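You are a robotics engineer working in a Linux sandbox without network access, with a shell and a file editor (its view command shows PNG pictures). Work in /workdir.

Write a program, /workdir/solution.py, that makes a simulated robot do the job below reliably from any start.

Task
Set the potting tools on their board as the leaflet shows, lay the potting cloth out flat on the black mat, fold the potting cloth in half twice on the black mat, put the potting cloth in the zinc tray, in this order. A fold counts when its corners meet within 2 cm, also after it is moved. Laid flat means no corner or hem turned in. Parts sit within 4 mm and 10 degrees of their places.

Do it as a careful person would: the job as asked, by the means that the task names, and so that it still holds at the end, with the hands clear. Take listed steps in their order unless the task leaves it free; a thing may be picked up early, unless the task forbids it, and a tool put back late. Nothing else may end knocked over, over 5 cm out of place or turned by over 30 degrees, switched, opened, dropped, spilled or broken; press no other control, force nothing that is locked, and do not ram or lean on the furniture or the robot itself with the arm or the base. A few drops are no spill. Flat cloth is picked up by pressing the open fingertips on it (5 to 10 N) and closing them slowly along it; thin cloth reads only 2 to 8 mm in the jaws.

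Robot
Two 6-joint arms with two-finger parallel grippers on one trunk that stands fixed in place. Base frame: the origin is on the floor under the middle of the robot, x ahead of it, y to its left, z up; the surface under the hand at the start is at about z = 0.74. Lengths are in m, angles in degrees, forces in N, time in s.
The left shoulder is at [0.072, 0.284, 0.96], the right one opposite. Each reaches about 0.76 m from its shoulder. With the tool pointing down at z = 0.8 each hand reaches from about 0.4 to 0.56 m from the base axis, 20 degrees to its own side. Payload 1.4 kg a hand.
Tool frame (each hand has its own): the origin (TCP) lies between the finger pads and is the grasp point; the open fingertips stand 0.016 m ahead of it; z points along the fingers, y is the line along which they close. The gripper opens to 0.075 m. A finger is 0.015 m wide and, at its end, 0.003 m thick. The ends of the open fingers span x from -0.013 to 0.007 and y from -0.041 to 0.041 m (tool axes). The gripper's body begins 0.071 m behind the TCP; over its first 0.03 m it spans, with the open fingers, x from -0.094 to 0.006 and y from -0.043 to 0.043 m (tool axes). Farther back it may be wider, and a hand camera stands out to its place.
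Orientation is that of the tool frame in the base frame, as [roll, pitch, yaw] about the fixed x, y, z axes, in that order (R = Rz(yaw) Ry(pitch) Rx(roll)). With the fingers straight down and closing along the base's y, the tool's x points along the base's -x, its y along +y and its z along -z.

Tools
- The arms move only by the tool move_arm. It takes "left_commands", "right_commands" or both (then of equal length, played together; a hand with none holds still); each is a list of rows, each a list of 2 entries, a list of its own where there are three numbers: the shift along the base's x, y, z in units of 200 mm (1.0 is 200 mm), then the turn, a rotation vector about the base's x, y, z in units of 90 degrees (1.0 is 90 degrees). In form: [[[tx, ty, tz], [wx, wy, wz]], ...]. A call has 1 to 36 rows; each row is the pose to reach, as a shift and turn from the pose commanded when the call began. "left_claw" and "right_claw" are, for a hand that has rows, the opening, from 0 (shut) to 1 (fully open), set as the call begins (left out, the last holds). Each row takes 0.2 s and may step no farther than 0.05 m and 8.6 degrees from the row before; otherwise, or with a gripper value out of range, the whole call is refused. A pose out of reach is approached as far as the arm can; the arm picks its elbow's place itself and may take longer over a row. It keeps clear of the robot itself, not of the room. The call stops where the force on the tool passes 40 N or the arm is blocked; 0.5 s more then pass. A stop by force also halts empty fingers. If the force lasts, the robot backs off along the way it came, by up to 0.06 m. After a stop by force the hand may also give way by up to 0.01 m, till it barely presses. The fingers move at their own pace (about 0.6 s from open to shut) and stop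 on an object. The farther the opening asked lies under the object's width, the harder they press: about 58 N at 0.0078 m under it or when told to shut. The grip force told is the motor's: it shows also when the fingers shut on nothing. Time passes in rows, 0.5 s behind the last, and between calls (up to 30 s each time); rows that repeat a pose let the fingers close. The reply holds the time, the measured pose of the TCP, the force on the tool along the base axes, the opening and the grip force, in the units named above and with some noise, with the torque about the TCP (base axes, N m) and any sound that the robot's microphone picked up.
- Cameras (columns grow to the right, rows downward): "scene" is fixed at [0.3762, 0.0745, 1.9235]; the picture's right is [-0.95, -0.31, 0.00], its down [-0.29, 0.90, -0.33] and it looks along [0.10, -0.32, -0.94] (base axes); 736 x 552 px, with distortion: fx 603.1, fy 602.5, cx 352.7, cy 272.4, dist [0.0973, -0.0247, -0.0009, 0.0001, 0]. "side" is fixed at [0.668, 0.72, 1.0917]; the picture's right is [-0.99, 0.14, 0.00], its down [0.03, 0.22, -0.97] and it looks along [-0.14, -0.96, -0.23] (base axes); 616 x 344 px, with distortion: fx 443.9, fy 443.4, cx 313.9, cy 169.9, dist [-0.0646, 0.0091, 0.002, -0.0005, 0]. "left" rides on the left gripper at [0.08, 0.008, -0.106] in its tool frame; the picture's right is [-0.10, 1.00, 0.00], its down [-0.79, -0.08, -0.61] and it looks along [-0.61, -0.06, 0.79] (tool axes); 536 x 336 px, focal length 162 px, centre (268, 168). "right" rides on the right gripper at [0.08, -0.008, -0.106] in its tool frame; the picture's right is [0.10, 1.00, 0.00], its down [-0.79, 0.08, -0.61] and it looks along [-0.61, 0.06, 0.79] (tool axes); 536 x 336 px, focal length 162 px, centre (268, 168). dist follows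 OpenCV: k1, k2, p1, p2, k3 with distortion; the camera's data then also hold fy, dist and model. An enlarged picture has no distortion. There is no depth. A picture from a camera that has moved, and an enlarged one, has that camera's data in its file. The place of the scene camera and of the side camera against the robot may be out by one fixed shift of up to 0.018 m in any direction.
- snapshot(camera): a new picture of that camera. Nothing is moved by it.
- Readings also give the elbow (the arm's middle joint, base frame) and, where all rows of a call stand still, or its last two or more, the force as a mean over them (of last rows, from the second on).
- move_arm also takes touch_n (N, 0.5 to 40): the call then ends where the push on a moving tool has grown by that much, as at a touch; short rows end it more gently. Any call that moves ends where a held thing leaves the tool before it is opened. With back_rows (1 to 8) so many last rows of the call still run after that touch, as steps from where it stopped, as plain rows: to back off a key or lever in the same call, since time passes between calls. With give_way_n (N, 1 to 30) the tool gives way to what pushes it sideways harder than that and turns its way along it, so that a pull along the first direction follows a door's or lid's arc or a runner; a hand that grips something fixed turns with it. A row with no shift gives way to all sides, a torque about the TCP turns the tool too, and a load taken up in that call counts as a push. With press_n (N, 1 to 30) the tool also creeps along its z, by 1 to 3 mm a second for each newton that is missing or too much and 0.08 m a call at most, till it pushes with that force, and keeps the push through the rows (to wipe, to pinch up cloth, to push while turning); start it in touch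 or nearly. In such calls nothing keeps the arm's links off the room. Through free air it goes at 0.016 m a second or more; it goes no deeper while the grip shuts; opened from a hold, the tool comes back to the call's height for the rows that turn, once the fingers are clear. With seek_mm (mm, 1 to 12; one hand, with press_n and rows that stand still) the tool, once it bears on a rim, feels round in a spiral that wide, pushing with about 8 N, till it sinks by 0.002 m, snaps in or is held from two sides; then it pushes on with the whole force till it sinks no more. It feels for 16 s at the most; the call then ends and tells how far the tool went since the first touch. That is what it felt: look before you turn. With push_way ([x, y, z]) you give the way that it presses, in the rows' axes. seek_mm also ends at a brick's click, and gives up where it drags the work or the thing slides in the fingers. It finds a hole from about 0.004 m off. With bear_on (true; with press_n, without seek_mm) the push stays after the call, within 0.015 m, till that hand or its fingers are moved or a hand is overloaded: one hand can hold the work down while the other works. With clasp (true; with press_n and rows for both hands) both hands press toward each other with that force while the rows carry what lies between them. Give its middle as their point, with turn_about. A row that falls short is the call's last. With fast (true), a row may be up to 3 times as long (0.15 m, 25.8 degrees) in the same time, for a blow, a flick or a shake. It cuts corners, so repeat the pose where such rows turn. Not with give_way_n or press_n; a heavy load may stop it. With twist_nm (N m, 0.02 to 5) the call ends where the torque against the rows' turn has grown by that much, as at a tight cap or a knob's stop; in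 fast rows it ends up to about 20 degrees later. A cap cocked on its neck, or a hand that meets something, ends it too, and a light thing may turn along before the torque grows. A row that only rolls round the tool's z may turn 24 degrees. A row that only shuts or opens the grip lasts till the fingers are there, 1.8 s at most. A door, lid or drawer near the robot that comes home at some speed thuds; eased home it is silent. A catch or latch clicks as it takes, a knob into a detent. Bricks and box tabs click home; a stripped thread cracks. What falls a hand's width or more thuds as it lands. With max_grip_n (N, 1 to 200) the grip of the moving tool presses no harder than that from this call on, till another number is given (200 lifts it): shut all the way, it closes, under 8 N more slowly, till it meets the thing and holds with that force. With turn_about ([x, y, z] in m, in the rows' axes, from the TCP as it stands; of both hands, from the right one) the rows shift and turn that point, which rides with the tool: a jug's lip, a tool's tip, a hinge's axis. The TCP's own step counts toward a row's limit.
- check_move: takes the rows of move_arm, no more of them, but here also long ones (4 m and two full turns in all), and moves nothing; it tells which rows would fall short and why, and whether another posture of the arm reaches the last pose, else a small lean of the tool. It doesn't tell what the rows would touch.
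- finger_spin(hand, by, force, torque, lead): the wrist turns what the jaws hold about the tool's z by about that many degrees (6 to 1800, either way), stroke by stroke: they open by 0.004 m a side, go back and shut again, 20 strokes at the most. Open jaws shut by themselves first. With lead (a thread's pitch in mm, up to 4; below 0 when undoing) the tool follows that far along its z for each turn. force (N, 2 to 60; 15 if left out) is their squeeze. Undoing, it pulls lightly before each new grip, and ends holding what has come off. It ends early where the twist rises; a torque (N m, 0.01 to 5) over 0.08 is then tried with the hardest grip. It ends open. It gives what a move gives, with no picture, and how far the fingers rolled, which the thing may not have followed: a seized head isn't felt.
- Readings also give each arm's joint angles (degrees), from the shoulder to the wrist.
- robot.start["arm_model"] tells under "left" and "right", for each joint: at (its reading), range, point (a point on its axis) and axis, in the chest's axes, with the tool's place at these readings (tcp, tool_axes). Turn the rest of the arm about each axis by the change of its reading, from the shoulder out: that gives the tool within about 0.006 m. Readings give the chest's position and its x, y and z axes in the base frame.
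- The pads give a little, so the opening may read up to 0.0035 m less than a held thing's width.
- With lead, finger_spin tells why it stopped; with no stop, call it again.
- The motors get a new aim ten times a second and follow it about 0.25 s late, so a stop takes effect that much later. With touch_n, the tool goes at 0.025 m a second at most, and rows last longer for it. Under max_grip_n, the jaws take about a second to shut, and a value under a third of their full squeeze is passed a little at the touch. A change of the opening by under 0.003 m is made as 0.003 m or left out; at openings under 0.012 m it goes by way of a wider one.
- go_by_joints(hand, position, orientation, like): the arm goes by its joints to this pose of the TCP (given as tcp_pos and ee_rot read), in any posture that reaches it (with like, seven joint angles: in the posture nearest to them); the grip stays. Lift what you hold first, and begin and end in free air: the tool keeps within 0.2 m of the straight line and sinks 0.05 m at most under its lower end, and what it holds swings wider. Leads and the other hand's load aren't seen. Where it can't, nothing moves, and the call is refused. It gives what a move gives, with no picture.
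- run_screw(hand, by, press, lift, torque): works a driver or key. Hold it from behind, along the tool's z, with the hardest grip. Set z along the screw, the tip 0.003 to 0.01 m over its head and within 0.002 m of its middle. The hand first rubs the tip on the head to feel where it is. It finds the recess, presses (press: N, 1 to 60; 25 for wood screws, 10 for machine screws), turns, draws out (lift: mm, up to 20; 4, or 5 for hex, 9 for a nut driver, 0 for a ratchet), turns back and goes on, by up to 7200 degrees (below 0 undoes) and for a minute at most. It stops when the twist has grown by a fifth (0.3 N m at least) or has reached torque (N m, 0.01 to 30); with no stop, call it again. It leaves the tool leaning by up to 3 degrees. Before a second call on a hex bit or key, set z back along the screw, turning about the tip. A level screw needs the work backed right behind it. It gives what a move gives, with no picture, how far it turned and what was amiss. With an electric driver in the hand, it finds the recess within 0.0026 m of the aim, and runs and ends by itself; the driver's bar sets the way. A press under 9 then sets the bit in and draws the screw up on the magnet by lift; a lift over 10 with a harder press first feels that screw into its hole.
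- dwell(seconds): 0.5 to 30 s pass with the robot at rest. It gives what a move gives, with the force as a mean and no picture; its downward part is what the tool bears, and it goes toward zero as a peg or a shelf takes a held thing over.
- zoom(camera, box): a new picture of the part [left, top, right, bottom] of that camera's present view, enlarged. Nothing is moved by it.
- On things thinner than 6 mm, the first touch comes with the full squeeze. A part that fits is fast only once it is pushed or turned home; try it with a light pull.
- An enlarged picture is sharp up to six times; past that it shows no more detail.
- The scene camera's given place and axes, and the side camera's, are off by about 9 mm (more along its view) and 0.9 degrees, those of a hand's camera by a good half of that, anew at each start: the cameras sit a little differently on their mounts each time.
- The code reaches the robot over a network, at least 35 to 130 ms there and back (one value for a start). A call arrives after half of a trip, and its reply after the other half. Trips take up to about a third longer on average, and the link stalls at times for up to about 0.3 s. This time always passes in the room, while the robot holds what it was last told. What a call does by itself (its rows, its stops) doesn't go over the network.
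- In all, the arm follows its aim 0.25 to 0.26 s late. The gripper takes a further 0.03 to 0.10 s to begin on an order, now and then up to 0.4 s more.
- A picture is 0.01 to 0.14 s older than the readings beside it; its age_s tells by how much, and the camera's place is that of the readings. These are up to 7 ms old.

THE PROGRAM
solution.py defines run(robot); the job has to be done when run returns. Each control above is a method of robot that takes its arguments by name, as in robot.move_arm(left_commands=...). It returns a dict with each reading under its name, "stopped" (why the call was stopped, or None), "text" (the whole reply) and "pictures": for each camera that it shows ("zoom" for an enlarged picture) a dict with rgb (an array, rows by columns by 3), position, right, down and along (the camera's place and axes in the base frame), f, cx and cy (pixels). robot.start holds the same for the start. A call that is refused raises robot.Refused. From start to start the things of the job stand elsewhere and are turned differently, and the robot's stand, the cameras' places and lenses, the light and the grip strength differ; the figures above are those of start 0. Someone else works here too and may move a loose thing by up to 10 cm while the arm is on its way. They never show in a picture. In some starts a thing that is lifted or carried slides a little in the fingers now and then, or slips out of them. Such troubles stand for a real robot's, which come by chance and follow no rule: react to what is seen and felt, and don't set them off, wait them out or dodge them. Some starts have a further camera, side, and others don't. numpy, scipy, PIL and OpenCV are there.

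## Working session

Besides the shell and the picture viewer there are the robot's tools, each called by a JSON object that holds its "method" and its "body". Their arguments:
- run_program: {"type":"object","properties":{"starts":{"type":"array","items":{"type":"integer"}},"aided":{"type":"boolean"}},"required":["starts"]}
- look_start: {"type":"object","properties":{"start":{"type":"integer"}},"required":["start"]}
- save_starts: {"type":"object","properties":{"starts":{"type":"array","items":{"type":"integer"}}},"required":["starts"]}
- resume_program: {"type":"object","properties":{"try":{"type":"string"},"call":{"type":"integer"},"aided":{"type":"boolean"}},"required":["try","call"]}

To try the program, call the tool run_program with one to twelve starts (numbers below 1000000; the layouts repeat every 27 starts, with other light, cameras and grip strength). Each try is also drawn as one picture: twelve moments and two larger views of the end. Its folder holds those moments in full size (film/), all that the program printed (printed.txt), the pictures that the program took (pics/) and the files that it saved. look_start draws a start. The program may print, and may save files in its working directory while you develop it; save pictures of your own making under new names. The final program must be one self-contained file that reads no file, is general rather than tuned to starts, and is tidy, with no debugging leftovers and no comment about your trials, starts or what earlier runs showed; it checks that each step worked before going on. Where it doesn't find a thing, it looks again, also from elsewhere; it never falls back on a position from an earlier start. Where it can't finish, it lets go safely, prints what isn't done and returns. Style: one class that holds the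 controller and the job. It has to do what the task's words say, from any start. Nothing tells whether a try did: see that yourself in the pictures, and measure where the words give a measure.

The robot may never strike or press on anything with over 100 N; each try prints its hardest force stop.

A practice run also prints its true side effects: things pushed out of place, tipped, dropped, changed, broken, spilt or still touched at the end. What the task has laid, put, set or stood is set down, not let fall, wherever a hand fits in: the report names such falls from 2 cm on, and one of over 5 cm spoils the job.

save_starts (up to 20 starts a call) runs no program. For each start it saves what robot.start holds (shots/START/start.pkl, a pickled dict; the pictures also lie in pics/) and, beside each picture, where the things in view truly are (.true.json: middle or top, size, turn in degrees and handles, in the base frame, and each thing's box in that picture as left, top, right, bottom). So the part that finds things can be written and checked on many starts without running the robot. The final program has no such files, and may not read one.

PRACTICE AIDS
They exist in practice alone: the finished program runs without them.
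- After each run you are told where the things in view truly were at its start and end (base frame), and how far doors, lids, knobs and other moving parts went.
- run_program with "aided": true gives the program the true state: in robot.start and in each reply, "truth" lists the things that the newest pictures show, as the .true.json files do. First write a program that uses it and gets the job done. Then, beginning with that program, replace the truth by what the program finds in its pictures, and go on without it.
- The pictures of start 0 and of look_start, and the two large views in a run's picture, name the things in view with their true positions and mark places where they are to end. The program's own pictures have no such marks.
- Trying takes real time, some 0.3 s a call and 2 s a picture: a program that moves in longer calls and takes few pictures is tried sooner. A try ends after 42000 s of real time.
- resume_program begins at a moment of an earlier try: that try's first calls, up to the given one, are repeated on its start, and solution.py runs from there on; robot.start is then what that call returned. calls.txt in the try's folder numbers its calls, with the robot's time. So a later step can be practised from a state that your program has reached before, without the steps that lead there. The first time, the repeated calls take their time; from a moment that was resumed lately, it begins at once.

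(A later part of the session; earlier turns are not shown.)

View /workdir/tmp/m.png

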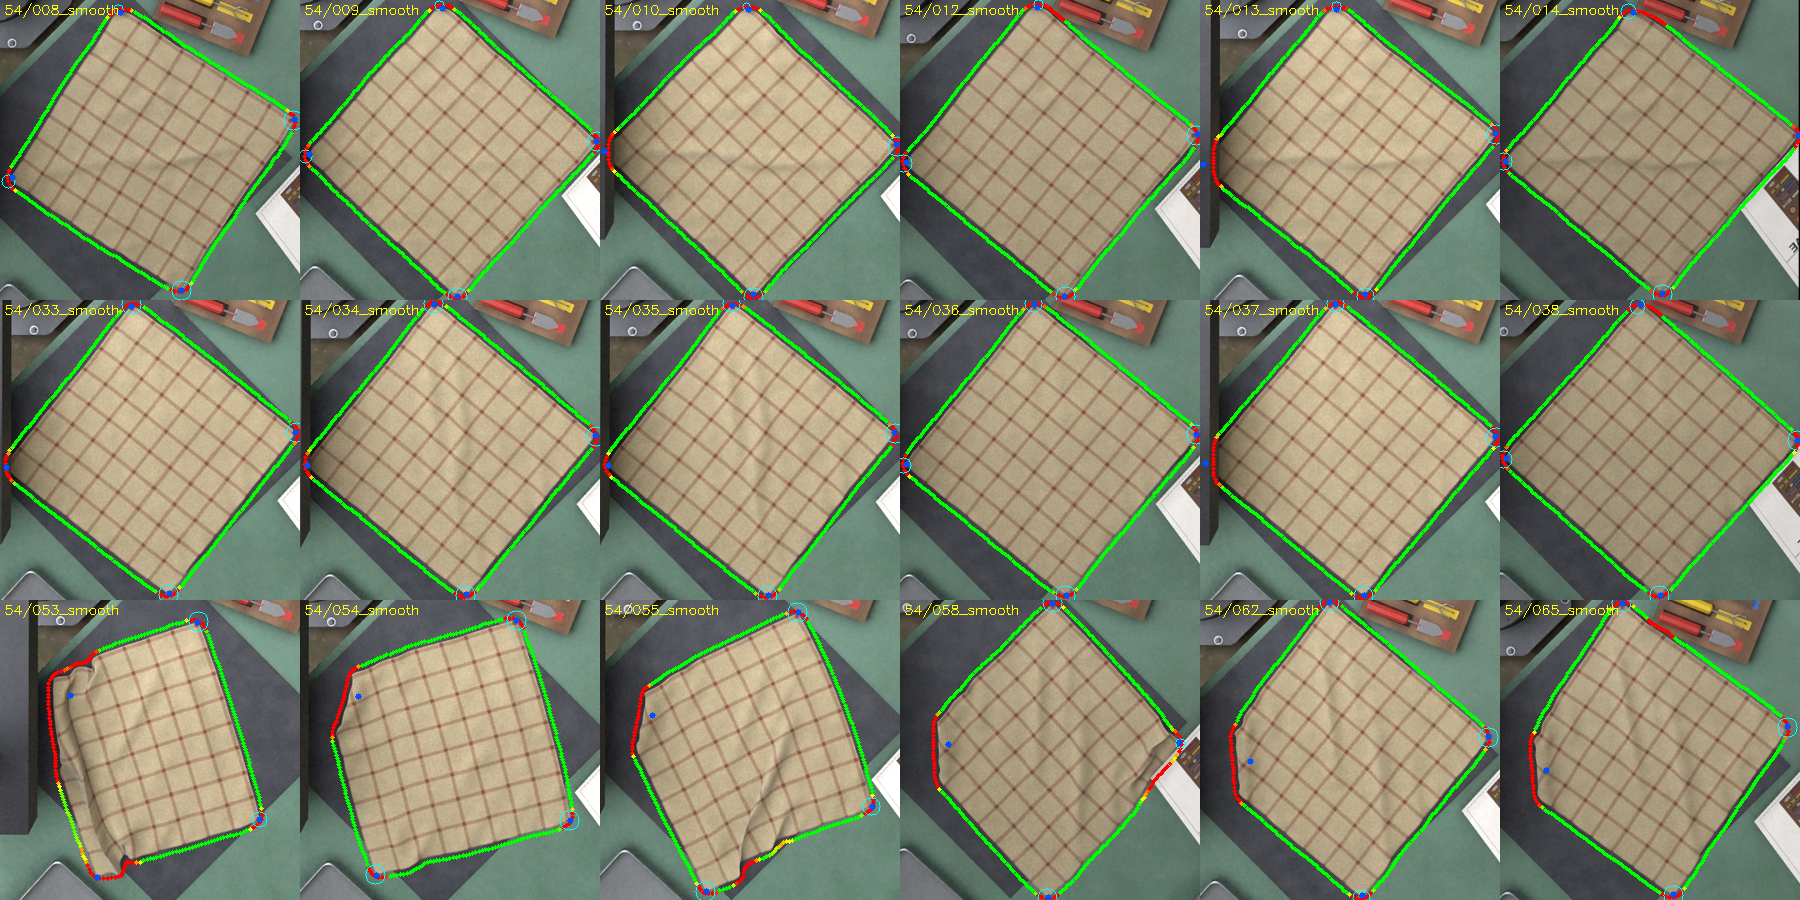

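```bash
cd /workdir && grep -n -A8 "^def crowding\|^def shortfall" src/*.py | cut -c1-220; grep -a -n "short\]\|stop\]\|pair \|ROUND\|moved\|pinch\|again" runs/078_start54/dev.txt | sed -n '1,200p' | awk -F: '$1>0' | grep -a -A44 "ROUND 000" | cut -c1-210
```

```text
src/a_geom.py:152:def shortfall(reply):
src/a_geom.py-153-    """How far, by the robot's own account, a move falls short of its rows."""
src/a_geom.py-154-    return max(map(float, re.findall(r"short by ([0-9.]+) m", reply["text"])), default=0.0)
src/a_geom.py-155-
src/a_geom.py-156-
src/a_geom.py-157-# ---------------------------------------------------------------- cameras
src/a_geom.py-158-
src/a_geom.py-159-def camera_of(picture):
src/a_geom.py-160-    axes = np.array([picture["right"], picture["down"], picture["along"]], float).T
--
src/d_space.py:71:def crowding(apart):
src/d_space.py-72-    """The cost of bringing the two arms this near to each other."""
src/d_space.py-73-    return 30 * np.maximum(0.045 - apart, 0) + 100 * (apart < 0.012)
src/d_space.py-74-
src/d_space.py-75-
src/d_space.py-76-def tip_poses(R, points):
src/d_space.py-77-    """Tool poses with these axes that put the fingertips at the points."""
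src/d_space.py-78-    T = np.tile(np.eye(4), (len(R), 1, 1))
src/d_space.py-79-    T[:, :3, :3], T[:, :3, 3] = R, points - R @ FINGERTIP
225:ROUND 000_round share 0.21 {'left': '0.5', 'right': '1.0'} open 0.21 tshort [332, 257, 228, 138] z [8, 1, 1, 37] t 989 n 693
226:   moved right scene [-3. -2.] hem 0.9 worth 1.4 cost 0.2
228:   pinch right lean 16 0.0026 [[-1, -3, 7], [-1, -3, 6], [-4, 1, 6]]
229:   moved left scene [-2.  4.] hem 0.0 worth 0.5 cost 54.6
230:   moved left left [14.  1.] hem 0.0 worth 0.5 cost 127.5
233:   pair score 2.59 worth 1.3 1.8 hold -0.3 len 0.136 dir 173 cost 3.2 fetch [0, 0]
234:ROUND 001_round share 0.20 {'left': '0.8', 'right': '1.0'} open 0.22 tshort [240, 319, 243, 171] z [2, 1, 1, 1] t 1048 n 722
235:   moved right scene [2. 4.] hem 1.0 worth 1.7 cost 0.2
237:   pinch right lean 8 0.0022 [[1, 0, 5], [1, -1, 3], [0, 1, 4]]
238:   moved left scene [  5. -11.] hem 0.8 worth 1.3 cost 3.1
239:   [short] 737 oached as far as the arm can: row 32 (row 32: the arm would meet the other arm; short by 0.037 m and 4.0 degrees) right_tcp_pos: [0.4296, -0.1595, 0.7866] right_ee_rot: [179.9, -15.3, 139.5] 
241:   [short] 739 proached as far as the arm can: row 1 (row 1: the arm would meet the other arm; short by 0.006 m and 0.0 degrees) right_tcp_pos: [0.4296, -0.1595, 0.7866] right_ee_rot: [179.9, -15.3, 139.5] 
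242:   [short] 741 proached as far as the arm can: row 1 (row 1: the arm would meet the other arm; short by 0.043 m and 2.0 degrees) right_tcp_pos: [0.4296, -0.1595, 0.7866] right_ee_rot: [179.9, -15.3, 139.5] 
243:   [short] 743 proached as far as the arm can: row 1 (row 1: the arm would meet the other arm; short by 0.01 m and 1.0 degrees) right_tcp_pos: [0.4296, -0.1595, 0.7866] right_ee_rot: [179.9, -15.3, 139.5] r
244:   again {'left': array([-33.4,  40.1,   0. ])}
245:   [short] 745 proached as far as the arm can: row 1 (row 1: the arm would meet the other arm; short by 0.028 m and 2.0 degrees) right_tcp_pos: [0.4296, -0.1595, 0.7865] right_ee_rot: [179.9, -15.3, 139.5] 
246:   [short] 747 proached as far as the arm can: row 1 (row 1: the arm would meet the other arm; short by 0.044 m and 2.0 degrees) right_tcp_pos: [0.4296, -0.1595, 0.7865] right_ee_rot: [179.9, -15.3, 139.5] 
247:   [short] 749 proached as far as the arm can: row 1 (row 1: the arm would meet the other arm; short by 0.011 m and 1.0 degrees) right_tcp_pos: [0.4296, -0.1595, 0.7865] right_ee_rot: [179.9, -15.3, 139.5] 
248:   again {'left': array([-33.4,  39.8,   0. ])}
249:   [short] 751 proached as far as the arm can: row 1 (row 1: the arm would meet the other arm; short by 0.027 m and 1.0 degrees) right_tcp_pos: [0.4296, -0.1595, 0.7865] right_ee_rot: [179.9, -15.3, 139.5] 
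250:   [short] 753 proached as far as the arm can: row 1 (row 1: the arm would meet the other arm; short by 0.036 m and 2.0 degrees) right_tcp_pos: [0.4296, -0.1595, 0.7865] right_ee_rot: [179.9, -15.3, 139.5] 
251:   [short] 755 proached as far as the arm can: row 1 (row 1: the arm would meet the other arm; short by 0.006 m and 0.0 degrees) right_tcp_pos: [0.4296, -0.1595, 0.7865] right_ee_rot: [179.9, -15.3, 139.5] 
252:   again {'left': array([-33.4,  38.7,   0. ])}
253:   [short] 757 proached as far as the arm can: row 1 (row 1: the arm would meet the other arm; short by 0.036 m and 5.0 degrees) right_tcp_pos: [0.4296, -0.1595, 0.7865] right_ee_rot: [179.9, -15.3, 139.5] 
254:   [short] 758 ached as far as the arm can: row 2 (row 2: the arm would meet the robot's body; short by 0.0 m and 0.0 degrees) right_tcp_pos: [0.43, -0.1601, 0.7859] right_ee_rot: [180.0, -15.3, 139.4] righ
255:   [short] 760 ached as far as the arm can: row 1 (row 1: the arm would meet the robot's body; short by 0.0 m and 0.0 degrees) right_tcp_pos: [0.43, -0.1602, 0.7859] right_ee_rot: [180.0, -15.3, 139.4] righ
256:   [short] 762 proached as far as the arm can: row 2 (row 2: the arm would meet the other arm; short by 0.013 m and 0.0 degrees) right_tcp_pos: [0.43, -0.1602, 0.7859] right_ee_rot: [180.0, -15.3, 139.4] ri
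257:   pinch left lean 12 0.0 [[-33, 39, 247], [-32, 36, 244], [-31, 35, 244]]
258:   [short] 765 proached as far as the arm can: row 1 (row 1: the arm would meet the other arm; short by 0.016 m and 1.0 degrees) right_tcp_pos: [0.43, -0.1602, 0.7859] right_ee_rot: [180.0, -15.3, 139.4] ri
259:   moved left scene [ 24. -27.] hem 0.0 worth -0.4 cost 121.6
260:   [stop] 768 stopped in row 1 (left hand): the arm was blocked (arm near the other 
261:   [short] 768 proached as far as the arm can: row 1 (row 1: the arm would meet the other arm; short by 0.037 m and 4.0 degrees) right_tcp_pos: [0.4303, -0.1603, 0.7861] right_ee_rot: [-180.0, -15.2, 139.3]
262:   moved left left [-0. -6.] hem 1.0 worth 1.5 cost 3.5
263:   [short] 771 proached as far as the arm can: row 1 (row 1: the arm would meet the other arm; short by 0.018 m and 3.0 degrees) right_tcp_pos: [0.4304, -0.1603, 0.7861] right_ee_rot: [-180.0, -15.2, 139.3]
265:   [short] 773 proached as far as the arm can: row 1 (row 1: the arm would meet the other arm; short by 0.024 m and 2.0 degrees) right_tcp_pos: [0.4303, -0.1603, 0.7861] right_ee_rot: [-180.0, -15.2, 139.3]
266:   [short] 775 proached as far as the arm can: row 1 (row 1: the arm would meet the other arm; short by 0.046 m and 2.0 degrees) right_tcp_pos: [0.4303, -0.1603, 0.7861] right_ee_rot: [-180.0, -15.2, 139.3]
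267:   [short] 777 proached as far as the arm can: row 1 (row 1: the arm would meet the other arm; short by 0.017 m and 1.0 degrees) right_tcp_pos: [0.4304, -0.1603, 0.7861] right_ee_rot: [-180.0, -15.2, 139.3]
268:   again {'left': array([-37.2,  42. ,   0. ])}
269:   [short] 779 proached as far as the arm can: row 1 (row 1: the arm would meet the other arm; short by 0.03 m and 1.0 degrees) right_tcp_pos: [0.4304, -0.1603, 0.7861] right_ee_rot: [-180.0, -15.2, 139.3] 
270:   [short] 781 proached as far as the arm can: row 1 (row 1: the arm would meet the other arm; short by 0.052 m and 3.0 degrees) right_tcp_pos: [0.4304, -0.1603, 0.7861] right_ee_rot: [-180.0, -15.2, 139.3]
271:   [short] 783 proached as far as the arm can: row 1 (row 1: the arm would meet the other arm; short by 0.018 m and 1.0 degrees) right_tcp_pos: [0.4304, -0.1603, 0.7861] right_ee_rot: [-180.0, -15.2, 139.3]
272:   again {'left': array([-37.3,  41.9,   0. ])}
273:   [short] 785 proached as far as the arm can: row 1 (row 1: the arm would meet the other arm; short by 0.032 m and 2.0 degrees) right_tcp_pos: [0.4304, -0.1603, 0.7861] right_ee_rot: [-180.0, -15.2, 139.3]
274:   [short] 787 proached as far as the arm can: row 1 (row 1: the arm would meet the other arm; short by 0.042 m and 2.0 degrees) right_tcp_pos: [0.4304, -0.1603, 0.7861] right_ee_rot: [-180.0, -15.2, 139.3]
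275:   [short] 789 proached as far as the arm can: row 1 (row 1: the arm would meet the other arm; short by 0.013 m and 0.0 degrees) right_tcp_pos: [0.4304, -0.1603, 0.7861] right_ee_rot: [-180.0, -15.2, 139.3]
```

```bash
cd /workdir && ls runs/078_start57/ck_* runs/078_start57/v_*packet*; grep -a -A14 "CHECKPOINT fold2" runs/078_start57/dev.txt | cut -c1-200; grep -n -B1 -A12 "^def hand_axes\|^def hinge_turns" src/*.py | cut -c1-200; grep -n "^NEAR_TURNS\|^STANCES\|^TRAY_\|^PLATFORM\|^MAT_" src/*.py | cut -c1-260
```

```text
runs/078_start57/ck_1139.pkl
runs/078_start57/ck_1168.pkl
runs/078_start57/ck_1198.pkl
runs/078_start57/ck_1240.pkl
runs/078_start57/ck_471.pkl
runs/078_start57/v_028_packet.pkl
runs/078_start57/v_029_packet.pkl
runs/078_start57/v_030_packet.pkl
runs/078_start57/v_031_packet.pkl
runs/078_start57/v_032_packet.pkl
runs/078_start57/v_033_packet.pkl
runs/078_start57/v_034_packet.pkl
CHECKPOINT fold2 call 1240 clock 1987.3
real {'go_by_joints': 108, 'move_arm': 2012, 'snapshot': 46, 'zoom': 82, 'dwell': 5, 'move_armP': 547, 'check_move': 29} cpu 101
   board share 0.91 [0. 0.]
PACKET 028_packet share 0.266 [188, 193, 197, 198] swing 102 LAYERS s [5, -7, 0, 2] out [8, 0, 0, -3] z [5, 4, 3, 1] MAX 14 ADJ 14
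   stroke left [0. 0. 0.] 80 [[0, -1, 3], [0, -1, 2], [10, 4, 4]]
   board share 0.92 [-0. -0.]
PACKET 029_packet share 0.266 [186, 192, 198, 197] swing 39 LAYERS s [10, -4, 0, -3] out [-1, 5, 0, -3] z [6, 4, 3, 1] MAX 15 ADJ 15
   stroke left [0. 0. 0.] 40 [[1, 0, 3], [1, 0, 3], [12, 6, 4]]
   board share 0.92 [-0. -0.]
PACKET 030_packet share 0.266 [189, 192, 198, 197] swing 11 LAYERS s [8, 0, 0, -3] out [-6, 6, 0, -2] z [5, 4, 3, 1] MAX 14 ADJ 14
   tow inf False size [0.189 0.192 0.198 0.197]
   board share 0.92 [0. 0.]
PACKET 031_packet share 0.266 [189, 192, 198, 197] swing 11 LAYERS s [8, 0, 0, -3] out [-6, 6, 0, -2] z [5, 4, 3, 1] MAX 14 ADJ 14
   tow inf False size [0.189 0.192 0.198 0.197]
   board share 0.92 [0. 0.]
src/a_geom.py-89-
src/a_geom.py:90:def hand_axes(yaw, lean=0.0, toward=None):
src/a_geom.py-91-    """Tool axes with the fingers down and the gripper's back facing yaw, then leaning their tips toward a heading."""
src/a_geom.py-92-    R = turn([0, 0, yaw]) @ np.diag([-1.0, 1.0, -1.0])
src/a_geom.py-93-    toward = yaw if toward is None else toward
src/a_geom.py-94-    return turn(lean * np.array([math.sin(toward), -math.cos(toward), 0.0])) @ R
src/a_geom.py-95-
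src/a_geom.py-96-
src/a_geom.py-97-# ---------------------------------------------------------------- arm kinematics
src/a_geom.py-98-
src/a_geom.py-99-SHOULDER = {h: np.array([0.06, 0.3 * SIDE[h], 0.96]) for h in HANDS}
src/a_geom.py-100-UPPER_ARM, FOREARM, FOREARM_SET = 0.264, math.hypot(0.245, 0.06), math.atan2(0.06, 0.245)
src/a_geom.py-101-WRIST_LINK, WRIST_IN_TOOL = 0.074, np.array([-0.044, 0.0, -0.1663])
src/a_geom.py-102-JOINT_LOW = np.radians([-148, -88, 2, -88, 2, -118])
--
src/d_space.py-63-
src/d_space.py:64:def hinge_turns(hinge):
src/d_space.py-65-    """Turns of a tool that holds a crease: wide ones about the crease, and small ones about the other two axes."""
src/d_space.py-66-    y = np.array([0.0, 1.0, 0.0])
src/d_space.py-67-    return np.array([turn(tilt * hinge) @ turn(twist * y) @ turn(skew * np.cross(hinge, y)) for tilt in np.radians(np.arange(-60, 61, 7.5))
src/d_space.py-68-                     for twist in np.radians(np.arange(-24, 25, 8)) for skew in np.radians([-10, 0, 10])])
src/d_space.py-69-
src/d_space.py-70-
src/d_space.py-71-def crowding(apart):
src/d_space.py-72-    """The cost of bringing the two arms this near to each other."""
src/d_space.py-73-    return 30 * np.maximum(0.045 - apart, 0) + 100 * (apart < 0.012)
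src/d_space.py-74-
src/d_space.py-75-
src/d_space.py-76-def tip_poses(R, points):
src/b_vision.py:210:MAT_HALF = np.array([0.225, 0.225])
src/b_vision.py:211:TRAY_HALF, TRAY_RIM = np.array([0.16, 0.145]), 0.012
src/b_vision.py:216:MAT_EDGES = [edge(*box_outline((0, 0), MAT_HALF, 0.008), "mat", "table")]
src/b_vision.py:218:MAT_PATTERN = [(box_outline((0, 0), MAT_HALF - 0.02, 0.03)[0], "mat", 1.0),
src/b_vision.py:224:TRAY_PATTERN = [(box_outline((0, 0), TRAY_HALF - 0.012, 0.025)[0], "zinc", 1.0),
src/c_body.py:5:PLATFORM = (np.array([0.04, 0.0, 0.83]), np.array([0.12, 0.43, 0.032]))
src/d_space.py:58:STANCES = np.array([turn([side, 0, 0]) @ hand_axes(yaw, lean, 0.0) for yaw in np.radians(np.arange(-112, 113, 14))
src/d_space.py:60:NEAR_TURNS = np.array([turn([side, 0, 0]) @ turn([0, lean, 0]) for lean in np.radians(np.arange(-48, 49, 6))
```

```bash
cd /workdir && cat > t106.py <<'E'
exec(open('vl.py').read())
j=job('runs/078_start57/ck_1240.pkl');V=vload('runs/078_start57/v_030_packet.pkl')
to=unit(j.tray[:2,3]-V.middle);print('tray',j.tray[:2,3],np.degrees(heading(j.tray[:,0])),'packet',V.middle,'mat',j.mat[:2,3])
c0,c1=j.stage[1];sw=wrap(heading(to)-np.radians(11)-heading(c0+c1));cr=[direction(heading(c)+sw) for c in(c0,c1)]
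P=oblong(V,cr[1]);P.creases=across(P.facing)*np.sign(across(P.facing)@cr[0]),P.facing
k=int((P.corners[1]-P.corners[0])@P.creases[0]>0);apex,along,back=P.corners[k],P.corners[1-k]-P.corners[k],P.corners[3-k]-P.corners[k]
point=apex+unit(back)*.024+.03*unit(along);by=j.tray[:2,3]-P.middle;print(point,point+by,np.degrees(heading(across(along))))
for h in HANDS:
    for s in (0,.1,.2,.3,.5,.8,.9,1,1.03):
        T,c=j.pinch_options(h,point+s*by,heading(across(along)),RIDGE_GAP,0.,height=MAT_Z+.03);print(h,s,'%.2f'%norm(point+s*by-SHOULDER[h][:2]),[round(x.min(),1) for x in np.split(c,2)])
E
python t106.py; python - <<'E'
import json,glob,numpy as np
for s in range(27):
    f=sorted(glob.glob('/workdir/shots/%d/pics/*scene*.true.json'%s))
    if not f: continue
    d=json.load(open(f[0]));d=d if isinstance(d,list) else d.get('things',d);t={x['name']:x for x in d}
    g=lambda n:(np.round(t[n].get('centre',t[n].get('top'))[:2],2).tolist(),round(t[n].get('yaw',0))) if n in t else None
    print(s,'mat',g('black mat'),'tray',g('zinc tray') or g('kit tray'))
E
```

```text
tray [ 0.5468 -0.2836] -75.01292279589909 packet [0.4328 0.2171] mat [0.386  0.1481]
[0.4302 0.119 ] [ 0.5443 -0.3811] -132.914640016632
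left 0 0.41 [np.float64(115.5), np.float64(0.0)]
left 0.1 0.45 [np.float64(115.9), np.float64(0.0)]
left 0.2 0.48 [np.float64(116.3), np.float64(0.0)]
left 0.3 0.52 [np.float64(116.6), np.float64(0.2)]
left 0.5 0.61 [np.float64(116.7), np.float64(1.4)]
left 0.8 0.74 [np.float64(116.6), np.float64(117.2)]
left 0.9 0.79 [np.float64(117.4), np.float64(119.0)]
left 1 0.84 [np.float64(119.2), np.float64(120.9)]
left 1.03 0.85 [np.float64(119.8), np.float64(121.5)]
right 0 0.56 [np.float64(114.3), np.float64(114.2)]
right 0.1 0.53 [np.float64(51.5), np.float64(51.8)]
right 0.2 0.51 [np.float64(0.0), np.float64(0.0)]
right 0.3 0.49 [np.float64(0.0), np.float64(0.0)]
right 0.5 0.46 [np.float64(0.6), np.float64(0.6)]
right 0.8 0.46 [np.float64(113.2), np.float64(0.0)]
right 0.9 0.47 [np.float64(113.7), np.float64(0.0)]
right 1 0.49 [np.float64(114.2), np.float64(0.0)]
right 1.03 0.50 [np.float64(114.4), np.float64(0.0)]
0 mat ([0.38, -0.31], -135) tray ([0.21, -0.74], -42)
1 mat ([0.44, 0.1], -90) tray ([0.52, -0.32], -103)
2 mat ([0.39, 0.15], -90) tray ([0.52, -0.25], 67)
3 mat ([0.39, 0.15], -90) tray ([0.52, -0.2], 105)
4 mat ([0.54, 0.1], -90) tray ([0.52, -0.24], -166)
5 mat ([0.39, 0.05], -90) tray ([0.5, -0.34], 136)
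6 mat ([0.38, 0.31], -45) tray ([0.55, 0.04], -133)
7 mat ([0.49, 0.15], -90) tray ([0.47, -0.31], -16)
8 mat ([0.38, 0.24], -45) tray ([0.58, -0.05], -54)
9 mat ([0.49, 0.15], -90) tray ([0.48, -0.31], -17)
10 mat None tray ([0.47, -0.13], -175)
11 mat ([0.44, 0.1], -90) tray ([0.53, -0.3], 50)
12 mat ([0.44, 0.1], -90) tray ([0.46, -0.29], 147)
13 mat ([0.44, 0.0], -90) tray ([0.44, -0.35], -110)
14 mat ([0.49, -0.05], -90) tray ([0.51, -0.49], 158)
15 mat ([0.49, 0.15], -90) tray ([0.51, -0.27], -43)
16 mat ([0.39, -0.05], -90) tray ([0.39, -0.49], 64)
17 mat ([0.49, -0.05], -90) tray ([0.55, -0.49], 13)
18 mat ([0.39, 0.15], -90) tray ([0.37, -0.32], -1)
19 mat ([0.49, 0.05], -90) tray ([0.56, -0.32], -31)
20 mat ([0.39, -0.05], -90) tray ([0.55, -0.37], 93)
21 mat ([0.44, 0.2], -90) tray ([0.47, -0.2], 0)
22 mat ([0.49, 0.05], -90) tray ([0.52, -0.29], -9)
23 mat ([0.44, 0.1], -90) tray ([0.52, -0.36], -95)
24 mat ([0.39, 0.15], -90) tray ([0.45, -0.3], 96)
25 mat ([0.39, 0.25], -90) tray ([0.55, -0.17], 34)
26 mat ([0.49, 0.0], -90) tray ([0.47, -0.43], -102)
```

```bash
cd /workdir && cat src/m_room.py
```

```text
    # ------------------------------------------------------------ making room on the mat

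    def intrusion(self, T, half):
        """How far the board or the tray, at this pose, reaches onto the mat from its side."""
        P = apply(inverse(self.table_frame()) @ T, box_outline((0, 0), half, 0.005)[0])
        return MAT_HALF[1] - (np.sign(P[:, 1].mean()) * P[np.abs(P[:, 0]) < MAT_HALF[0] - 0.01, 1]).min(initial=1)

    def off_table(self, T, half):
        """How far the board or the tray, at this pose, is from standing safely on the table, in sight and clear of the leaflet."""
        x, y, _ = apply(inverse(self.table_frame()), T[:3, 3])
        outline, scene = apply(T, box_outline((0, 0), half, 0.02)[0]), moved_camera(self.scene, self.scene_pose)
        leaflet = distance_to(self.furniture()["leaflet"][0], outline).min()
        return max(0.0, -0.15 - x, abs(y) - 0.6, 0.01 - leaflet) + 0.1 * max(0.85 - in_view(scene, project(scene, outline)).mean(), 0)

    def haul(self, hand, start, by):
        """Moves the tool on against a load, with the motors leading by as much as the joints trail; tells whether it got there."""
        lead, count = np.zeros(6), math.ceil(norm(by) / 0.012)
        for s in np.minimum(np.arange(1, count + 4) / count, 1):
            goal = shifted(start, s * np.asarray(by))
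            q = self.angles_for(hand, goal)[0]
            stopped, miss = self.play({hand: [q + lead]}), norm(pose_change(self.where(hand), goal)[0])
            if stopped or miss > 0.04 or (s == 1 and miss < 0.003):
                break
            lead += 0.7 * (q - self.motor_angles(hand) - self.errors[hand][6:12] * self.sense[hand])
        log('   haul', hand, np.round(np.asarray(by) * 1e3), 'miss %.1f' % (miss * 1e3), np.degrees(lead).round(1), self.reading[hand + '_ft_force'])  # DEV
        return miss < 0.006

    def plan_shove(self, by, aside=0.0):
        """How shut fingers push the board by a shift, along a line through its middle or a little aside of that."""
        way, best = unit(by), NS(cost=math.inf, by=by)
        local = way @ self.board[:3, :2]
        k = np.argmax(np.abs(local) / BOARD_HALF)
        normal, depth = self.board[:3, k] * np.sign(local[k]), BOARD_HALF[k] / abs(local[k])
        if abs(local[k]) < 0.88 or abs(aside - depth * local[1 - k]) > BOARD_HALF[1 - k] - 0.025:
            return best
        point, balls = lift_to(self.board[:3, 3] - depth * way + aside * self.board[:3, 1 - k], MAT_Z + 0.006), hand_balls(0.0)
        for hand in HANDS:
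            T = tip_poses(turn(heading(point - SHOULDER[hand]) * UP) @ STANCES, point)
            T = T[T[:, 2, 2] < -0.55]
            centres = placed(T, balls[:, :3]) - point
            ahead = np.where(centres[..., 2] + point[2] < BOARD_Z + 0.4 * balls[:, 3], centres @ normal + balls[:, 3], -1)
            contact = centres[np.arange(len(T)), ahead.argmax(1)] + balls[ahead.argmax(1), 3:] * normal
            T[:, :2, 3] -= (contact + SHOVE_RUN * way)[:, :2]
            slack, room = self.pose_quality(hand, np.concatenate([T, pose(p=0.06 * UP) @ T, pose(p=SHOVE_RUN * way) @ T]), 0.0,
                                            ("table", "board", "heap", OTHER[hand]))
            slack = np.minimum(slack.reshape(3, -1).min(0), self.angles_for(hand, pose(p=by + 0.02 * way) @ T)[1])
            room = room.reshape(3, -1).min(0)
            cost = (1 + T[:, 2, 2] + 40 * ahead.max(1) + 4 * np.maximum(0.25 - slack, 0) + 60 * np.maximum(0.03 - room, 0)
                    + 3 * (1 - abs(local[k])) + 60 * abs(aside) + 50 * ((slack < 0.04) | (room < 0.012)))
            if cost.min() < best.cost:
                best = NS(cost=float(cost.min()), hand=hand, pose=T[cost.argmin()], by=by, act=self.shove)
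        return best

    def shove(self, plan):
        hand = plan.hand
        self.travel(hand, shifted(plan.pose, 0.07 * UP), 0.0, still=3)
        fit = self.fit_board(self.picture("scene"), self.board)
        log('   shove', hand, np.round(plan.by * 1e3), 'cost %.1f' % plan.cost, 'lean %.0f' % np.degrees(np.arccos(-plan.pose[2, 2])), 'share %.2f' % fit.share, fit.good)  # DEV
        if fit.share > 0.5 and not self.follow({hand: [plan.pose]}, 0.015):
            self.haul(hand, plan.pose, plan.by + SHOVE_RUN * unit(plan.by))
            self.regain_aim(hand)
        back = shifted(self.where(hand), -0.012 * unit(plan.by))
        self.follow({hand: [back, shifted(back, 0.07 * UP)]}, 0.02, still=0)
        self.park()
        self.track_furniture(self.picture("scene"), ours=True)

    def tug(self, hand, T, by, width, lift):
        """Grips a rim or a rib of about this width at a tool pose, lifts it a little and draws it by a shift."""
        if not self.follow({hand: [T]}, 0.012, free=bool(lift)):
            self.settle(hand, T, 0.002, 2)
            self.work_jaws([hand], 0, 2, max_grip_n=45)
            log('   rim', self.gap(hand), np.round((self.where(hand) - T)[:3, 3] * 1e3, 1))  # DEV
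            if 0.25 * width < self.gap(hand) < width + 0.004:
                start = self.where(hand)
                if lift:
                    self.haul(hand, start, lift * UP)
                self.haul(hand, shifted(start, lift * UP), by)
                self.follow({hand: [shifted(self.where(hand), -lift * UP)]}, 0.005, free=False)
        self.work_jaws([hand], RIM_GAP)
        self.follow({hand: self.eased(hand, np.array([shifted(self.where(hand), z * UP) for z in (0.025, 0.07)]))}, 0.025, still=0)

    def plan_pull(self, by):
        """How a hand takes the empty board by the rib between its first two slots and draws it, slots first, by a shift."""
        T = tip_poses(np.array([hand_axes(heading(self.board[:, 0]), lean) for lean in np.radians(np.arange(20, 47, 2))]), apply(self.board, RIB))
        plans = []
        for hand in HANDS:
            slack, room = np.reshape(self.pose_quality(hand, np.concatenate([T, pose(p=by) @ T]), RIM_GAP, ("board", OTHER[hand])), (2, 2, -1)).min(1)
            cost = 1 + T[:, 2, 2] + 4 * np.maximum(0.3 - slack, 0) + 50 * ((slack < 0.04) | (room < 0.008))
            plans.append(NS(cost=float(cost.min()), hand=hand, pose=T[cost.argmin()], by=by, act=self.pull))
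        return min(plans, key=lambda plan: plan.cost)

    def pull(self, plan):
        hand, neighbour = plan.hand, KIT[4]
        self.travel(hand, self.hover_over(hand, plan.pose), RIM_GAP, still=0)
        self.follow({hand: [plan.pose @ STAND_OFF]}, 0.03, still=3)
        seat = self.look_at_seat(hand, neighbour)
        log('   pull', hand, np.round(plan.by * 1e3), 'cost %.1f' % plan.cost, 'lean %.0f' % np.degrees(np.arccos(-plan.pose[2, 2])))  # DEV
        if seat is not None:
            self.tug(hand, seat @ inverse(self.board @ neighbour.seat) @ plan.pose, plan.by, RIB_WIDTH, 0.0)
        self.park()
        self.track_furniture(self.picture("scene"), ours=True)

    def plan_board_return(self):
        """The easiest push that brings the board back to about where it stood."""
        back = self.strayed("board")
        ends = [0.028 * np.r_[direction(heading(back) + a), 0] for a in np.radians(np.arange(105, 256, 25))]
        for asides in ((0.0,), (0.0, 0.025, -0.025)):
            plan = min((self.plan_shove(back + end, aside) for end in ends for aside in asides), key=lambda p: p.cost + 5 * norm(p.by))
            if plan.cost < 2:
                break
        return plan

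    def plan_board_aside(self):
        """The best move of the empty board off the mat and within reach: a short one, or one that can be undone when it is full."""
        board, poses, options = self.board, self.poses, []

        def out_of_reach(T):
            seats = np.array([(T @ item.seat)[:3, 3] for item in KIT])
            reach = np.linalg.norm((seats - SHOULDER["left"])[:, :2], axis=1) - [0.62 if item.upright else 0.65 for item in KIT]
            return max(*reach, 0.08 - distance_to(solid(pose(p=PLATFORM[0]), PLATFORM[1] + UP), seats).min(), 0)

        def unfit(T):
            return 30 * max(self.intrusion(T, BOARD_HALF) - 0.015, 0) + 100 * self.off_table(T, BOARD_HALF) + 60 * out_of_reach(T)

        ways = [(heading(self.table_frame()[:, 1]) + a, self.plan_shove) for a in np.radians(np.arange(-60, 61, 7.5))]
        if out_of_reach(board) > 0.045:
            ways += [(heading(-board[:, 0]) + a, self.plan_pull) for a in (-0.2, 0.0, 0.2)]
        for (way, planner), length in itertools.product(ways, np.arange(0.018, 0.16, 0.0075)):
            by = length * np.r_[direction(way), 0]
            far = norm((shifted(board, by) - self.homes["board"])[:2, 3]) > STRAY
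            if not far or self.intrusion(shifted(board, by), BOARD_HALF) > 0.008 or planner == self.plan_pull:
                options.append((unfit(shifted(board, by)) + 4 * length + 0.3 * far, far, by, planner))
        for _, far, by, planner in sorted((o for o in options if o[0] < unfit(board) - 0.2), key=lambda o: o[0]):
            plan = planner(by)
            if plan.cost < 50 and far:
                self.board = shifted(board, by + 0.01 * unit(by))
                self.poses = {item.name: self.board @ item.seat for item in KIT}
                plan.cost += 50 * (self.plan_board_return().cost > (49 if planner == self.plan_pull else 1.9))
                self.board, self.poses = board, poses
            if plan.cost < 50:
                return plan
        return None

    def clear_board(self):
        for _ in range(3):
            plan = self.plan_board_aside()
            if plan is None:
                break
            plan.act(plan)

    def drag_tray(self, by):
        """Takes the tray by the rim that faces the mat, lifts that over the mat's edge and draws the tray by a shift."""
        options = []
        for hand, (k, sign), aside in itertools.product(HANDS, itertools.product((0, 1), (1, -1)), (0, 0.03, -0.03, 0.07, -0.07)):
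            normal = sign * self.tray[:3, k]
            if normal @ self.table_frame()[:3, 1] > 0.45:
                point = self.tray[:3, 3] + normal * (TRAY_HALF[k] - 0.002) + aside * self.tray[:3, 1 - k]
                T, cost = self.pinch_options(hand, point, heading(normal), RIM_GAP, 0.0, [pose(p=by)], TRAY_Z + 0.003)
                options.append((cost.min() + 12 * abs(aside) + 6 * (1 - abs(normal @ unit(by))), hand, T[cost.argmin()]))
        cost, hand, T = min(options, key=lambda o: o[0])
        log('   drag tray', hand, np.round(by * 1e3), 'cost %.1f' % cost)  # DEV
        if cost < 50:
            self.travel(hand, shifted(T, 0.06 * UP), RIM_GAP, still=3)
            if norm((find_tray(self.picture("scene"), self.tray)[0] - self.tray)[:2, 3]) < 0.02:
                self.tug(hand, T, by, 0.004, 0.008)
        self.park()
        self.track_furniture(self.picture("scene"), ours=True)

    def clear_tray(self):
        """Draws the empty tray away until the cloth has room between it and the board."""
        F = self.table_frame()
        for _ in range(3):
            wanted = min(-0.015, 0.02 - self.intrusion(self.board, BOARD_HALF) - 0.03)
            if self.intrusion(self.tray, TRAY_HALF) < wanted + 0.025:
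                break
            shifts = [length * sign * self.tray[:3, k] for k, sign in itertools.product((0, 1), (1, -1)) for length in np.arange(0.02, 0.2, 0.01)
                      if sign * self.tray[:3, k] @ F[:3, 1] < -0.45]
            self.drag_tray(min(shifts, key=lambda by: 5 * max(self.intrusion(shifted(self.tray, by), TRAY_HALF) - wanted, 0)
                               + norm(by) + 20 * self.off_table(shifted(self.tray, by), TRAY_HALF)))

    def strayed(self, name):
        return (self.homes[name] - getattr(self, name))[:3, 3] * [1, 1, 0]

    def return_furniture(self):
        """Puts tray and board back where they stood; tells whether both are there."""
        for _ in range(4):
            if norm(self.strayed("tray")) > STRAY - 0.012:
                self.drag_tray(self.strayed("tray"))
        for _ in range(5):
            plan = norm(self.strayed("board")) > STRAY + 0.004 and self.plan_board_return()
            if plan and plan.cost < 50:
                self.shove(plan)
        return max(norm(self.strayed(name)) for name in self.homes) < 0.05
```

```bash
cd /workdir && cat mock.py | cut -c1-240 | head -60; ls tmp/*.pkl | head -30
```

```text
# kinematic stand-in for the robot: catches crashes and infeasible plans offline
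exec(open('/workdir/dev.py').read())
import time
def log(*a):
    if VERB: print(*a)
VERB=True
def dev_hang(j): pass
def dev_end(j): pass
def TT(t,z=None):
    c=t.get('centre',t.get('top'));return flat_pose(c[0],c[1],c[2] if z is None else z,math.radians(t['yaw']))
def layout(i):
    t={}
    for k in (i%27+27,i%27):
        if k<40: t.update(truth(k))
    for f in glob.glob('/workdir/tmp/truth_%d.pkl'%(i%27)): t={**pickle.load(open(f,'rb')),**t}
    if 'kit tray' in t: t.setdefault('zinc tray',t['kit tray'])
    if i%27==10: t.setdefault('black mat',{'top':[.416,.19,.742],'yaw':-90})
    return t
class Mock:
    class Refused(Exception): pass
    def __init__(s,i):
        s.start=start(i);s.cmd={h:read_pose(s.start,h) for h in HANDS};s.gap={h:.075 for h in HANDS};s.clock=0;s.tex=None;s.width=.002;s.maxspan=9;s.calls=0;s.stuck={};s.far=0
    def read(s):
        r={'stopped':None,'clock':s.clock,'text':''};P={h:s.stuck.get(h,s.cmd[h]).copy() for h in HANDS}
        d=apply(P['left'],FINGERTIP)-apply(P['right'],FINGERTIP)
        if max(s.gap.values())<.005 and norm(d)>s.maxspan and P['left'][2,3]>1:
            for h in HANDS: P[h][:3,3]-=SIDE[h]*unit(d)*(norm(d)-s.maxspan)*.25
        for h in HANDS:
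            r[h+'_tcp_pos']=P[h][:3,3].tolist();r[h+'_ee_rot']=Rotation.from_matrix(P[h][:3,:3]).as_euler('xyz',degrees=True).tolist();r[h+'_finger_gap']=s.gap[h];r[h+'_ft_force']=[0,0,0];r[h+'_grip_force']=0;r[h+'_joint angles']=[0]*7
        return r
    def move_arm(s,**k):
        s.calls+=1
        for h in HANDS:
            rows=k.get(h+'_commands')
            if rows is None: continue
            assert 1<=len(rows)<=36;A=s.cmd[h];last=A;m=3 if k.get('fast') else 1
            for t,w in rows:
                T=pose(turn(np.array(w)*math.pi/2)@A[:3,:3],A[:3,3]+np.array(t)*.2);S=inverse(last)@T
                assert norm(S[:3,3])<=.05*m and norm(turn_of(S))<=math.radians(8.6)*m,('row too long',norm(S[:3,3]),norm(turn_of(S)));last=T
                s.far+=solve_arm(h,T)[1]<-.05 and h not in s.stuck
            s.cmd[h]=last;n=len(rows)
            if 'press_n' in k and h not in s.stuck:
                s.stuck[h]=last;s.cmd[h]=shifted(last,(k['press_n']+3)*give(h,solve_arm(h,last)[0])[1])
            elif 'press_n' not in k: s.stuck.pop(h,0)
            if h+'_claw' in k: s.gap[h]=max(s.width,k[h+'_claw']*.075)
        s.clock+=.2*n+.6;return s.read()
    def go_by_joints(s,hand,position,orientation,like=None):
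        s.cmd[hand]=pose(Rotation.from_euler('xyz',orientation,degrees=True).as_matrix(),position);s.stuck.pop(hand,0);s.clock+=1;return s.read()
    def dwell(s,seconds): s.clock+=seconds;return s.read()
    def cam(s,name,box=None):
        p=dict(s.start['pictures'][name]);h,w=p['rgb'].shape[:2]
        if name in HANDS:
            T=s.cmd[name]@MOUNT[name];p.update(position=T[:3,3],right=T[:3,0],down=T[:3,1],along=T[:3,2])
        if box is not None:
            assert box[2]>box[0] and box[3]>box[1] and box[0]>=0 and box[1]>=0 and box[2]<=w and box[3]<=h,box
            k=min(736/(box[2]-box[0]),736/(box[3]-box[1]));w,h=int(k*(box[2]-box[0])),int(k*(box[3]-box[1]))
            p.update(f=p['f']*k,fy=p.get('fy',p['f'])*k,cx=(p['cx']-box[0])*k,cy=(p['cy']-box[1])*k,dist=None)
        c=camera_of(p);P=on_plane(c,np.stack(np.meshgrid(np.arange(w),np.arange(h)),-1),MAT_Z)
        p['rgb']=sample(s.tex,(P[...,:2]-s.org)/.001);return p
    def snapshot(s,camera): return {'pictures':{camera:s.cam(camera)}}
tmp/006_start1.pkl
tmp/006_start23.pkl
tmp/aa.pkl
tmp/calibs.pkl
tmp/lays.pkl
tmp/rooms.pkl
tmp/scenecams.pkl
tmp/sq.pkl
tmp/sq2.pkl
```

```bash
cd /workdir && sed -n '60,100p' mock.py | cut -c1-260
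```

```text
    def snapshot(s,camera): return {'pictures':{camera:s.cam(camera)}}
    def zoom(s,camera,box): return {'pictures':{'zoom':s.cam(camera,box)}}
def mock_job(i):
    r=Mock(i);j=PottingJob(r);t=layout(i)
    j.band={h:np.zeros((2,6)) for h in HANDS};j.learn_friction=lambda *a:0;j.calibrated=True;j.scene_pose=j.scene.T;j.gains={k:np.ones(3) for k in j.gains}
    j.park()
    j.mat=TT(t['black mat'],MAT_Z);j.board=TT(t['tool board'],BOARD_Z);j.tray=TT(t['zinc tray'],TRAY_Z)
    return j,t
def board_talls(j):
    return {n:[solid(j.board@pose(p=[x,y,h/2-.01]),(0,0,h/2),r)] for n,x,y,r,h in (('blower',.041,.136,.025,.112),('bottle',-.043,.136,.021,.126),('spool',.041,.066,.019,.05),('tub',-.043,.066,.025,.047))}
def paint(j,rgb=None,mask=None,shift=(0,0),yaw=0):
    r=j.robot;r.org=j.mat[:2,3]-.6;G=lift_to(plan_points(j.mat[:2,3],.6),MAT_Z);tex=np.zeros(G.shape,np.uint8);tex[:]=TABLE_GREEN
    tex[(np.abs(apply(inverse(j.mat),G)[...,:2])<MAT_HALF).all(2)]=(75,73,75)
    if rgb is not None:
        px=(apply(inverse(flat_pose(*(j.mat[:2,3]+shift),0,yaw)),G)[...,:2])/.001+len(rgb)/2
        m=sample(mask,px)>.5;tex[m]=sample(rgb,px)[m]
    r.tex=tex
def saved_cloth(f):
    rgb=np.array(Image.open(f).convert('RGB'))[::-1].copy();c=NS(rgb=rgb);develop(c,colour_gain(rgb))
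    unk=np.zeros((600,600),bool);unk[:,:62]=1
    unk|=cv2.dilate(cv2.morphologyEx(((c.tones[...,0]>.24)&(c.tones[...,2]<4.75)).astype(np.uint8),cv2.MORPH_OPEN,np.ones((25,25),np.uint8)),np.ones((9,9),np.uint8))>0
    return np.clip(c.image,0,255).astype(np.uint8),cloth_view(np.zeros(2),c.tones,unk).mask
```

```bash
cd /workdir && cat > t107.py <<'E'
# tow feasibility for all layouts after making room
exec(open('mock.py').read());VERB=False
def room(j):
    j.homes={'board':j.board,'tray':j.tray}
    for _ in range(3):
        p=j.plan_board_aside()
        if p is None: break
        j.board=shifted(j.board,p.by)
    j.poses={it.name:j.board@it.seat for it in KIT}
    def drag(by): j.tray=shifted(j.tray,by)
    j.drag_tray=drag;j.clear_tray();del j.drag_tray
def laid_out(i):
    j,t=mock_job(i);f='tmp/room_%d.pkl'%i
    if os.path.exists(f): j.board,j.tray,j.homes=pickle.load(open(f,'rb'));j.poses={it.name:j.board@it.seat for it in KIT}
    else: room(j);pickle.dump((j.board,j.tray,j.homes),open(f,'wb'))
    return j
import os
if __name__=='__main__':
  for i in map(int,sys.argv[1:]):
    j=laid_out(i);to=j.to_tray();o=[]
    for d in (-.07,.08):
      m=j.mat[:2,3]+d*to
      for chir in (1,-1):
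        apex=m+.135*to;along=-direction(heading(to)+chir*math.pi/4);back=-direction(heading(to)-chir*math.pi/4);p=apex+.024*back+.03*along;by=j.tray[:2,3]-m
        pl=j.plan_tow(p,heading(across(along)),by+.015*to);o.append('%.1f%s'%(pl.cost,pl.hand[0]) if pl.cost<50 else 'inf')
    print(i,'tray',j.tray[:2,3].round(2),'dist %.2f'%norm(j.tray[:2,3]-j.mat[:2,3]),'end %.2f'%norm(p+by+.015*to-SHOULDER['right'][:2]),o,flush=True)
E
(python t107.py $(seq 0 13) > tmp/a.txt 2>&1 & python t107.py $(seq 14 26) > tmp/b.txt 2>&1; wait); cat tmp/a.txt tmp/b.txt
```

```text
0 tray [ 0.21 -0.74] dist 0.46 end 0.56 ['0.7r', '0.4r', '0.6r', '0.4r']
1 tray [ 0.52 -0.32] dist 0.43 end 0.50 ['1.0r', '0.5r', '0.2r', '0.2r']
2 tray [ 0.49 -0.31] dist 0.47 end 0.48 ['inf', '0.5r', '0.3r', '0.2r']
3 tray [ 0.54 -0.28] dist 0.46 end 0.53 ['1.4r', '0.5r', '0.3r', '0.2r']
4 tray [ 0.55 -0.33] dist 0.43 end 0.51 ['inf', '1.1r', '0.5r', '0.5r']
5 tray [ 0.43 -0.41] dist 0.47 end 0.45 ['0.3r', '0.4r', '0.3r', '0.2r']
6 tray [ 0.61 -0.02] dist 0.40 end 0.65 ['inf', '1.4l', 'inf', '1.3l']
7 tray [ 0.47 -0.31] dist 0.46 end 0.43 ['inf', '1.2r', '0.4r', '0.3r']
8 tray [ 0.63 -0.12] dist 0.44 end 0.65 ['inf', '1.2r', '0.9r', '0.9r']
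9 tray [ 0.48 -0.31] dist 0.46 end 0.44 ['inf', '1.2r', '0.3r', '0.3r']
10 tray [ 0.48 -0.22] dist 0.41 end 0.44 ['inf', '1.0r', '0.4r', '0.4r']
11 tray [ 0.47 -0.37] dist 0.47 end 0.46 ['inf', '0.6r', '0.2r', '0.2r']
12 tray [ 0.41 -0.35] dist 0.45 end 0.39 ['inf', '0.6r', '0.2r', '0.2r']
13 tray [ 0.4  -0.44] dist 0.44 end 0.42 ['0.3r', '0.4r', '0.2r', '0.2r']
14 tray [ 0.51 -0.49] dist 0.44 end 0.55 ['0.5r', '0.4r', '0.4r', '0.3r']
15 tray [ 0.47 -0.31] dist 0.47 end 0.43 ['inf', '1.1r', '0.3r', '0.3r']
16 tray [ 0.39 -0.49] dist 0.44 end 0.45 ['0.3r', '0.3r', '0.3r', '0.2r']
17 tray [ 0.55 -0.49] dist 0.45 end 0.59 ['0.8r', '0.5r', '0.8r', '0.4r']
18 tray [ 0.37 -0.32] dist 0.47 end 0.34 ['1.1r', '0.8r', '0.4r', '0.4r']
19 tray [ 0.51 -0.41] dist 0.46 end 0.51 ['1.3r', '0.5r', '0.3r', '0.3r']
20 tray [ 0.56 -0.46] dist 0.45 end 0.61 ['inf', '0.4r', 'inf', '0.4r']
21 tray [ 0.47 -0.2 ] dist 0.40 end 0.42 ['inf', '1.2r', '0.4r', '0.4r']
22 tray [ 0.51 -0.37] dist 0.42 end 0.50 ['1.3r', '0.5r', '0.3r', '0.3r']
23 tray [ 0.52 -0.36] dist 0.47 end 0.52 ['1.0r', '0.5r', '0.2r', '0.2r']
24 tray [ 0.45 -0.3 ] dist 0.45 end 0.43 ['inf', '0.6r', '0.2r', '0.2r']
25 tray [ 0.57 -0.19] dist 0.48 end 0.56 ['inf', '1.3r', '0.9r', '0.6r']
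26 tray [ 0.47 -0.43] dist 0.43 end 0.48 ['0.3r', '0.4r', '0.3r', '0.2r']
```

```bash
cd /workdir && cat > t108.py <<'E'
exec(open('t70.py').read().split("if __name")[0])
ims=[]
for f in sys.argv[1:]:
    V=vload(f);d=V.d;n=V.rgb.shape[0];unk=np.unpackbits(d['unk'])[:n*n].reshape(n,n)>0
    V2=cloth_view(d['origin'],V.tones,unk);im=V.rgb.copy();im[unk]=im[unk]//2+np.uint8([0,0,100])
    cv2.polylines(im,[((V2.outline-V2.origin)/PLAN_STEP).astype(np.int32)],1,(255,0,0),2)
    j=job(sorted(glob.glob(f.rsplit('/',1)[0]+'/ck_*'))[0]);F=j.table_frame()
    for x in(.225,.245,.265):
        P=apply(F,[[x,.085,0],[x,.5,0]])[:,:2];cv2.polylines(im,[((P-V2.origin)/PLAN_STEP).astype(np.int32)],0,(0,255,0),1)
    ims.append(cv2.resize(im[::-1],(450,450),interpolation=cv2.INTER_AREA))
sheet(ims,4)
E
python t108.py runs/078_start54/v_051_smooth.pkl runs/078_start57/v_003_round.pkl runs/078_start55/v_055_round.pkl runs/059_start17/v_004_round.pkl
```

```text
(no output)
```

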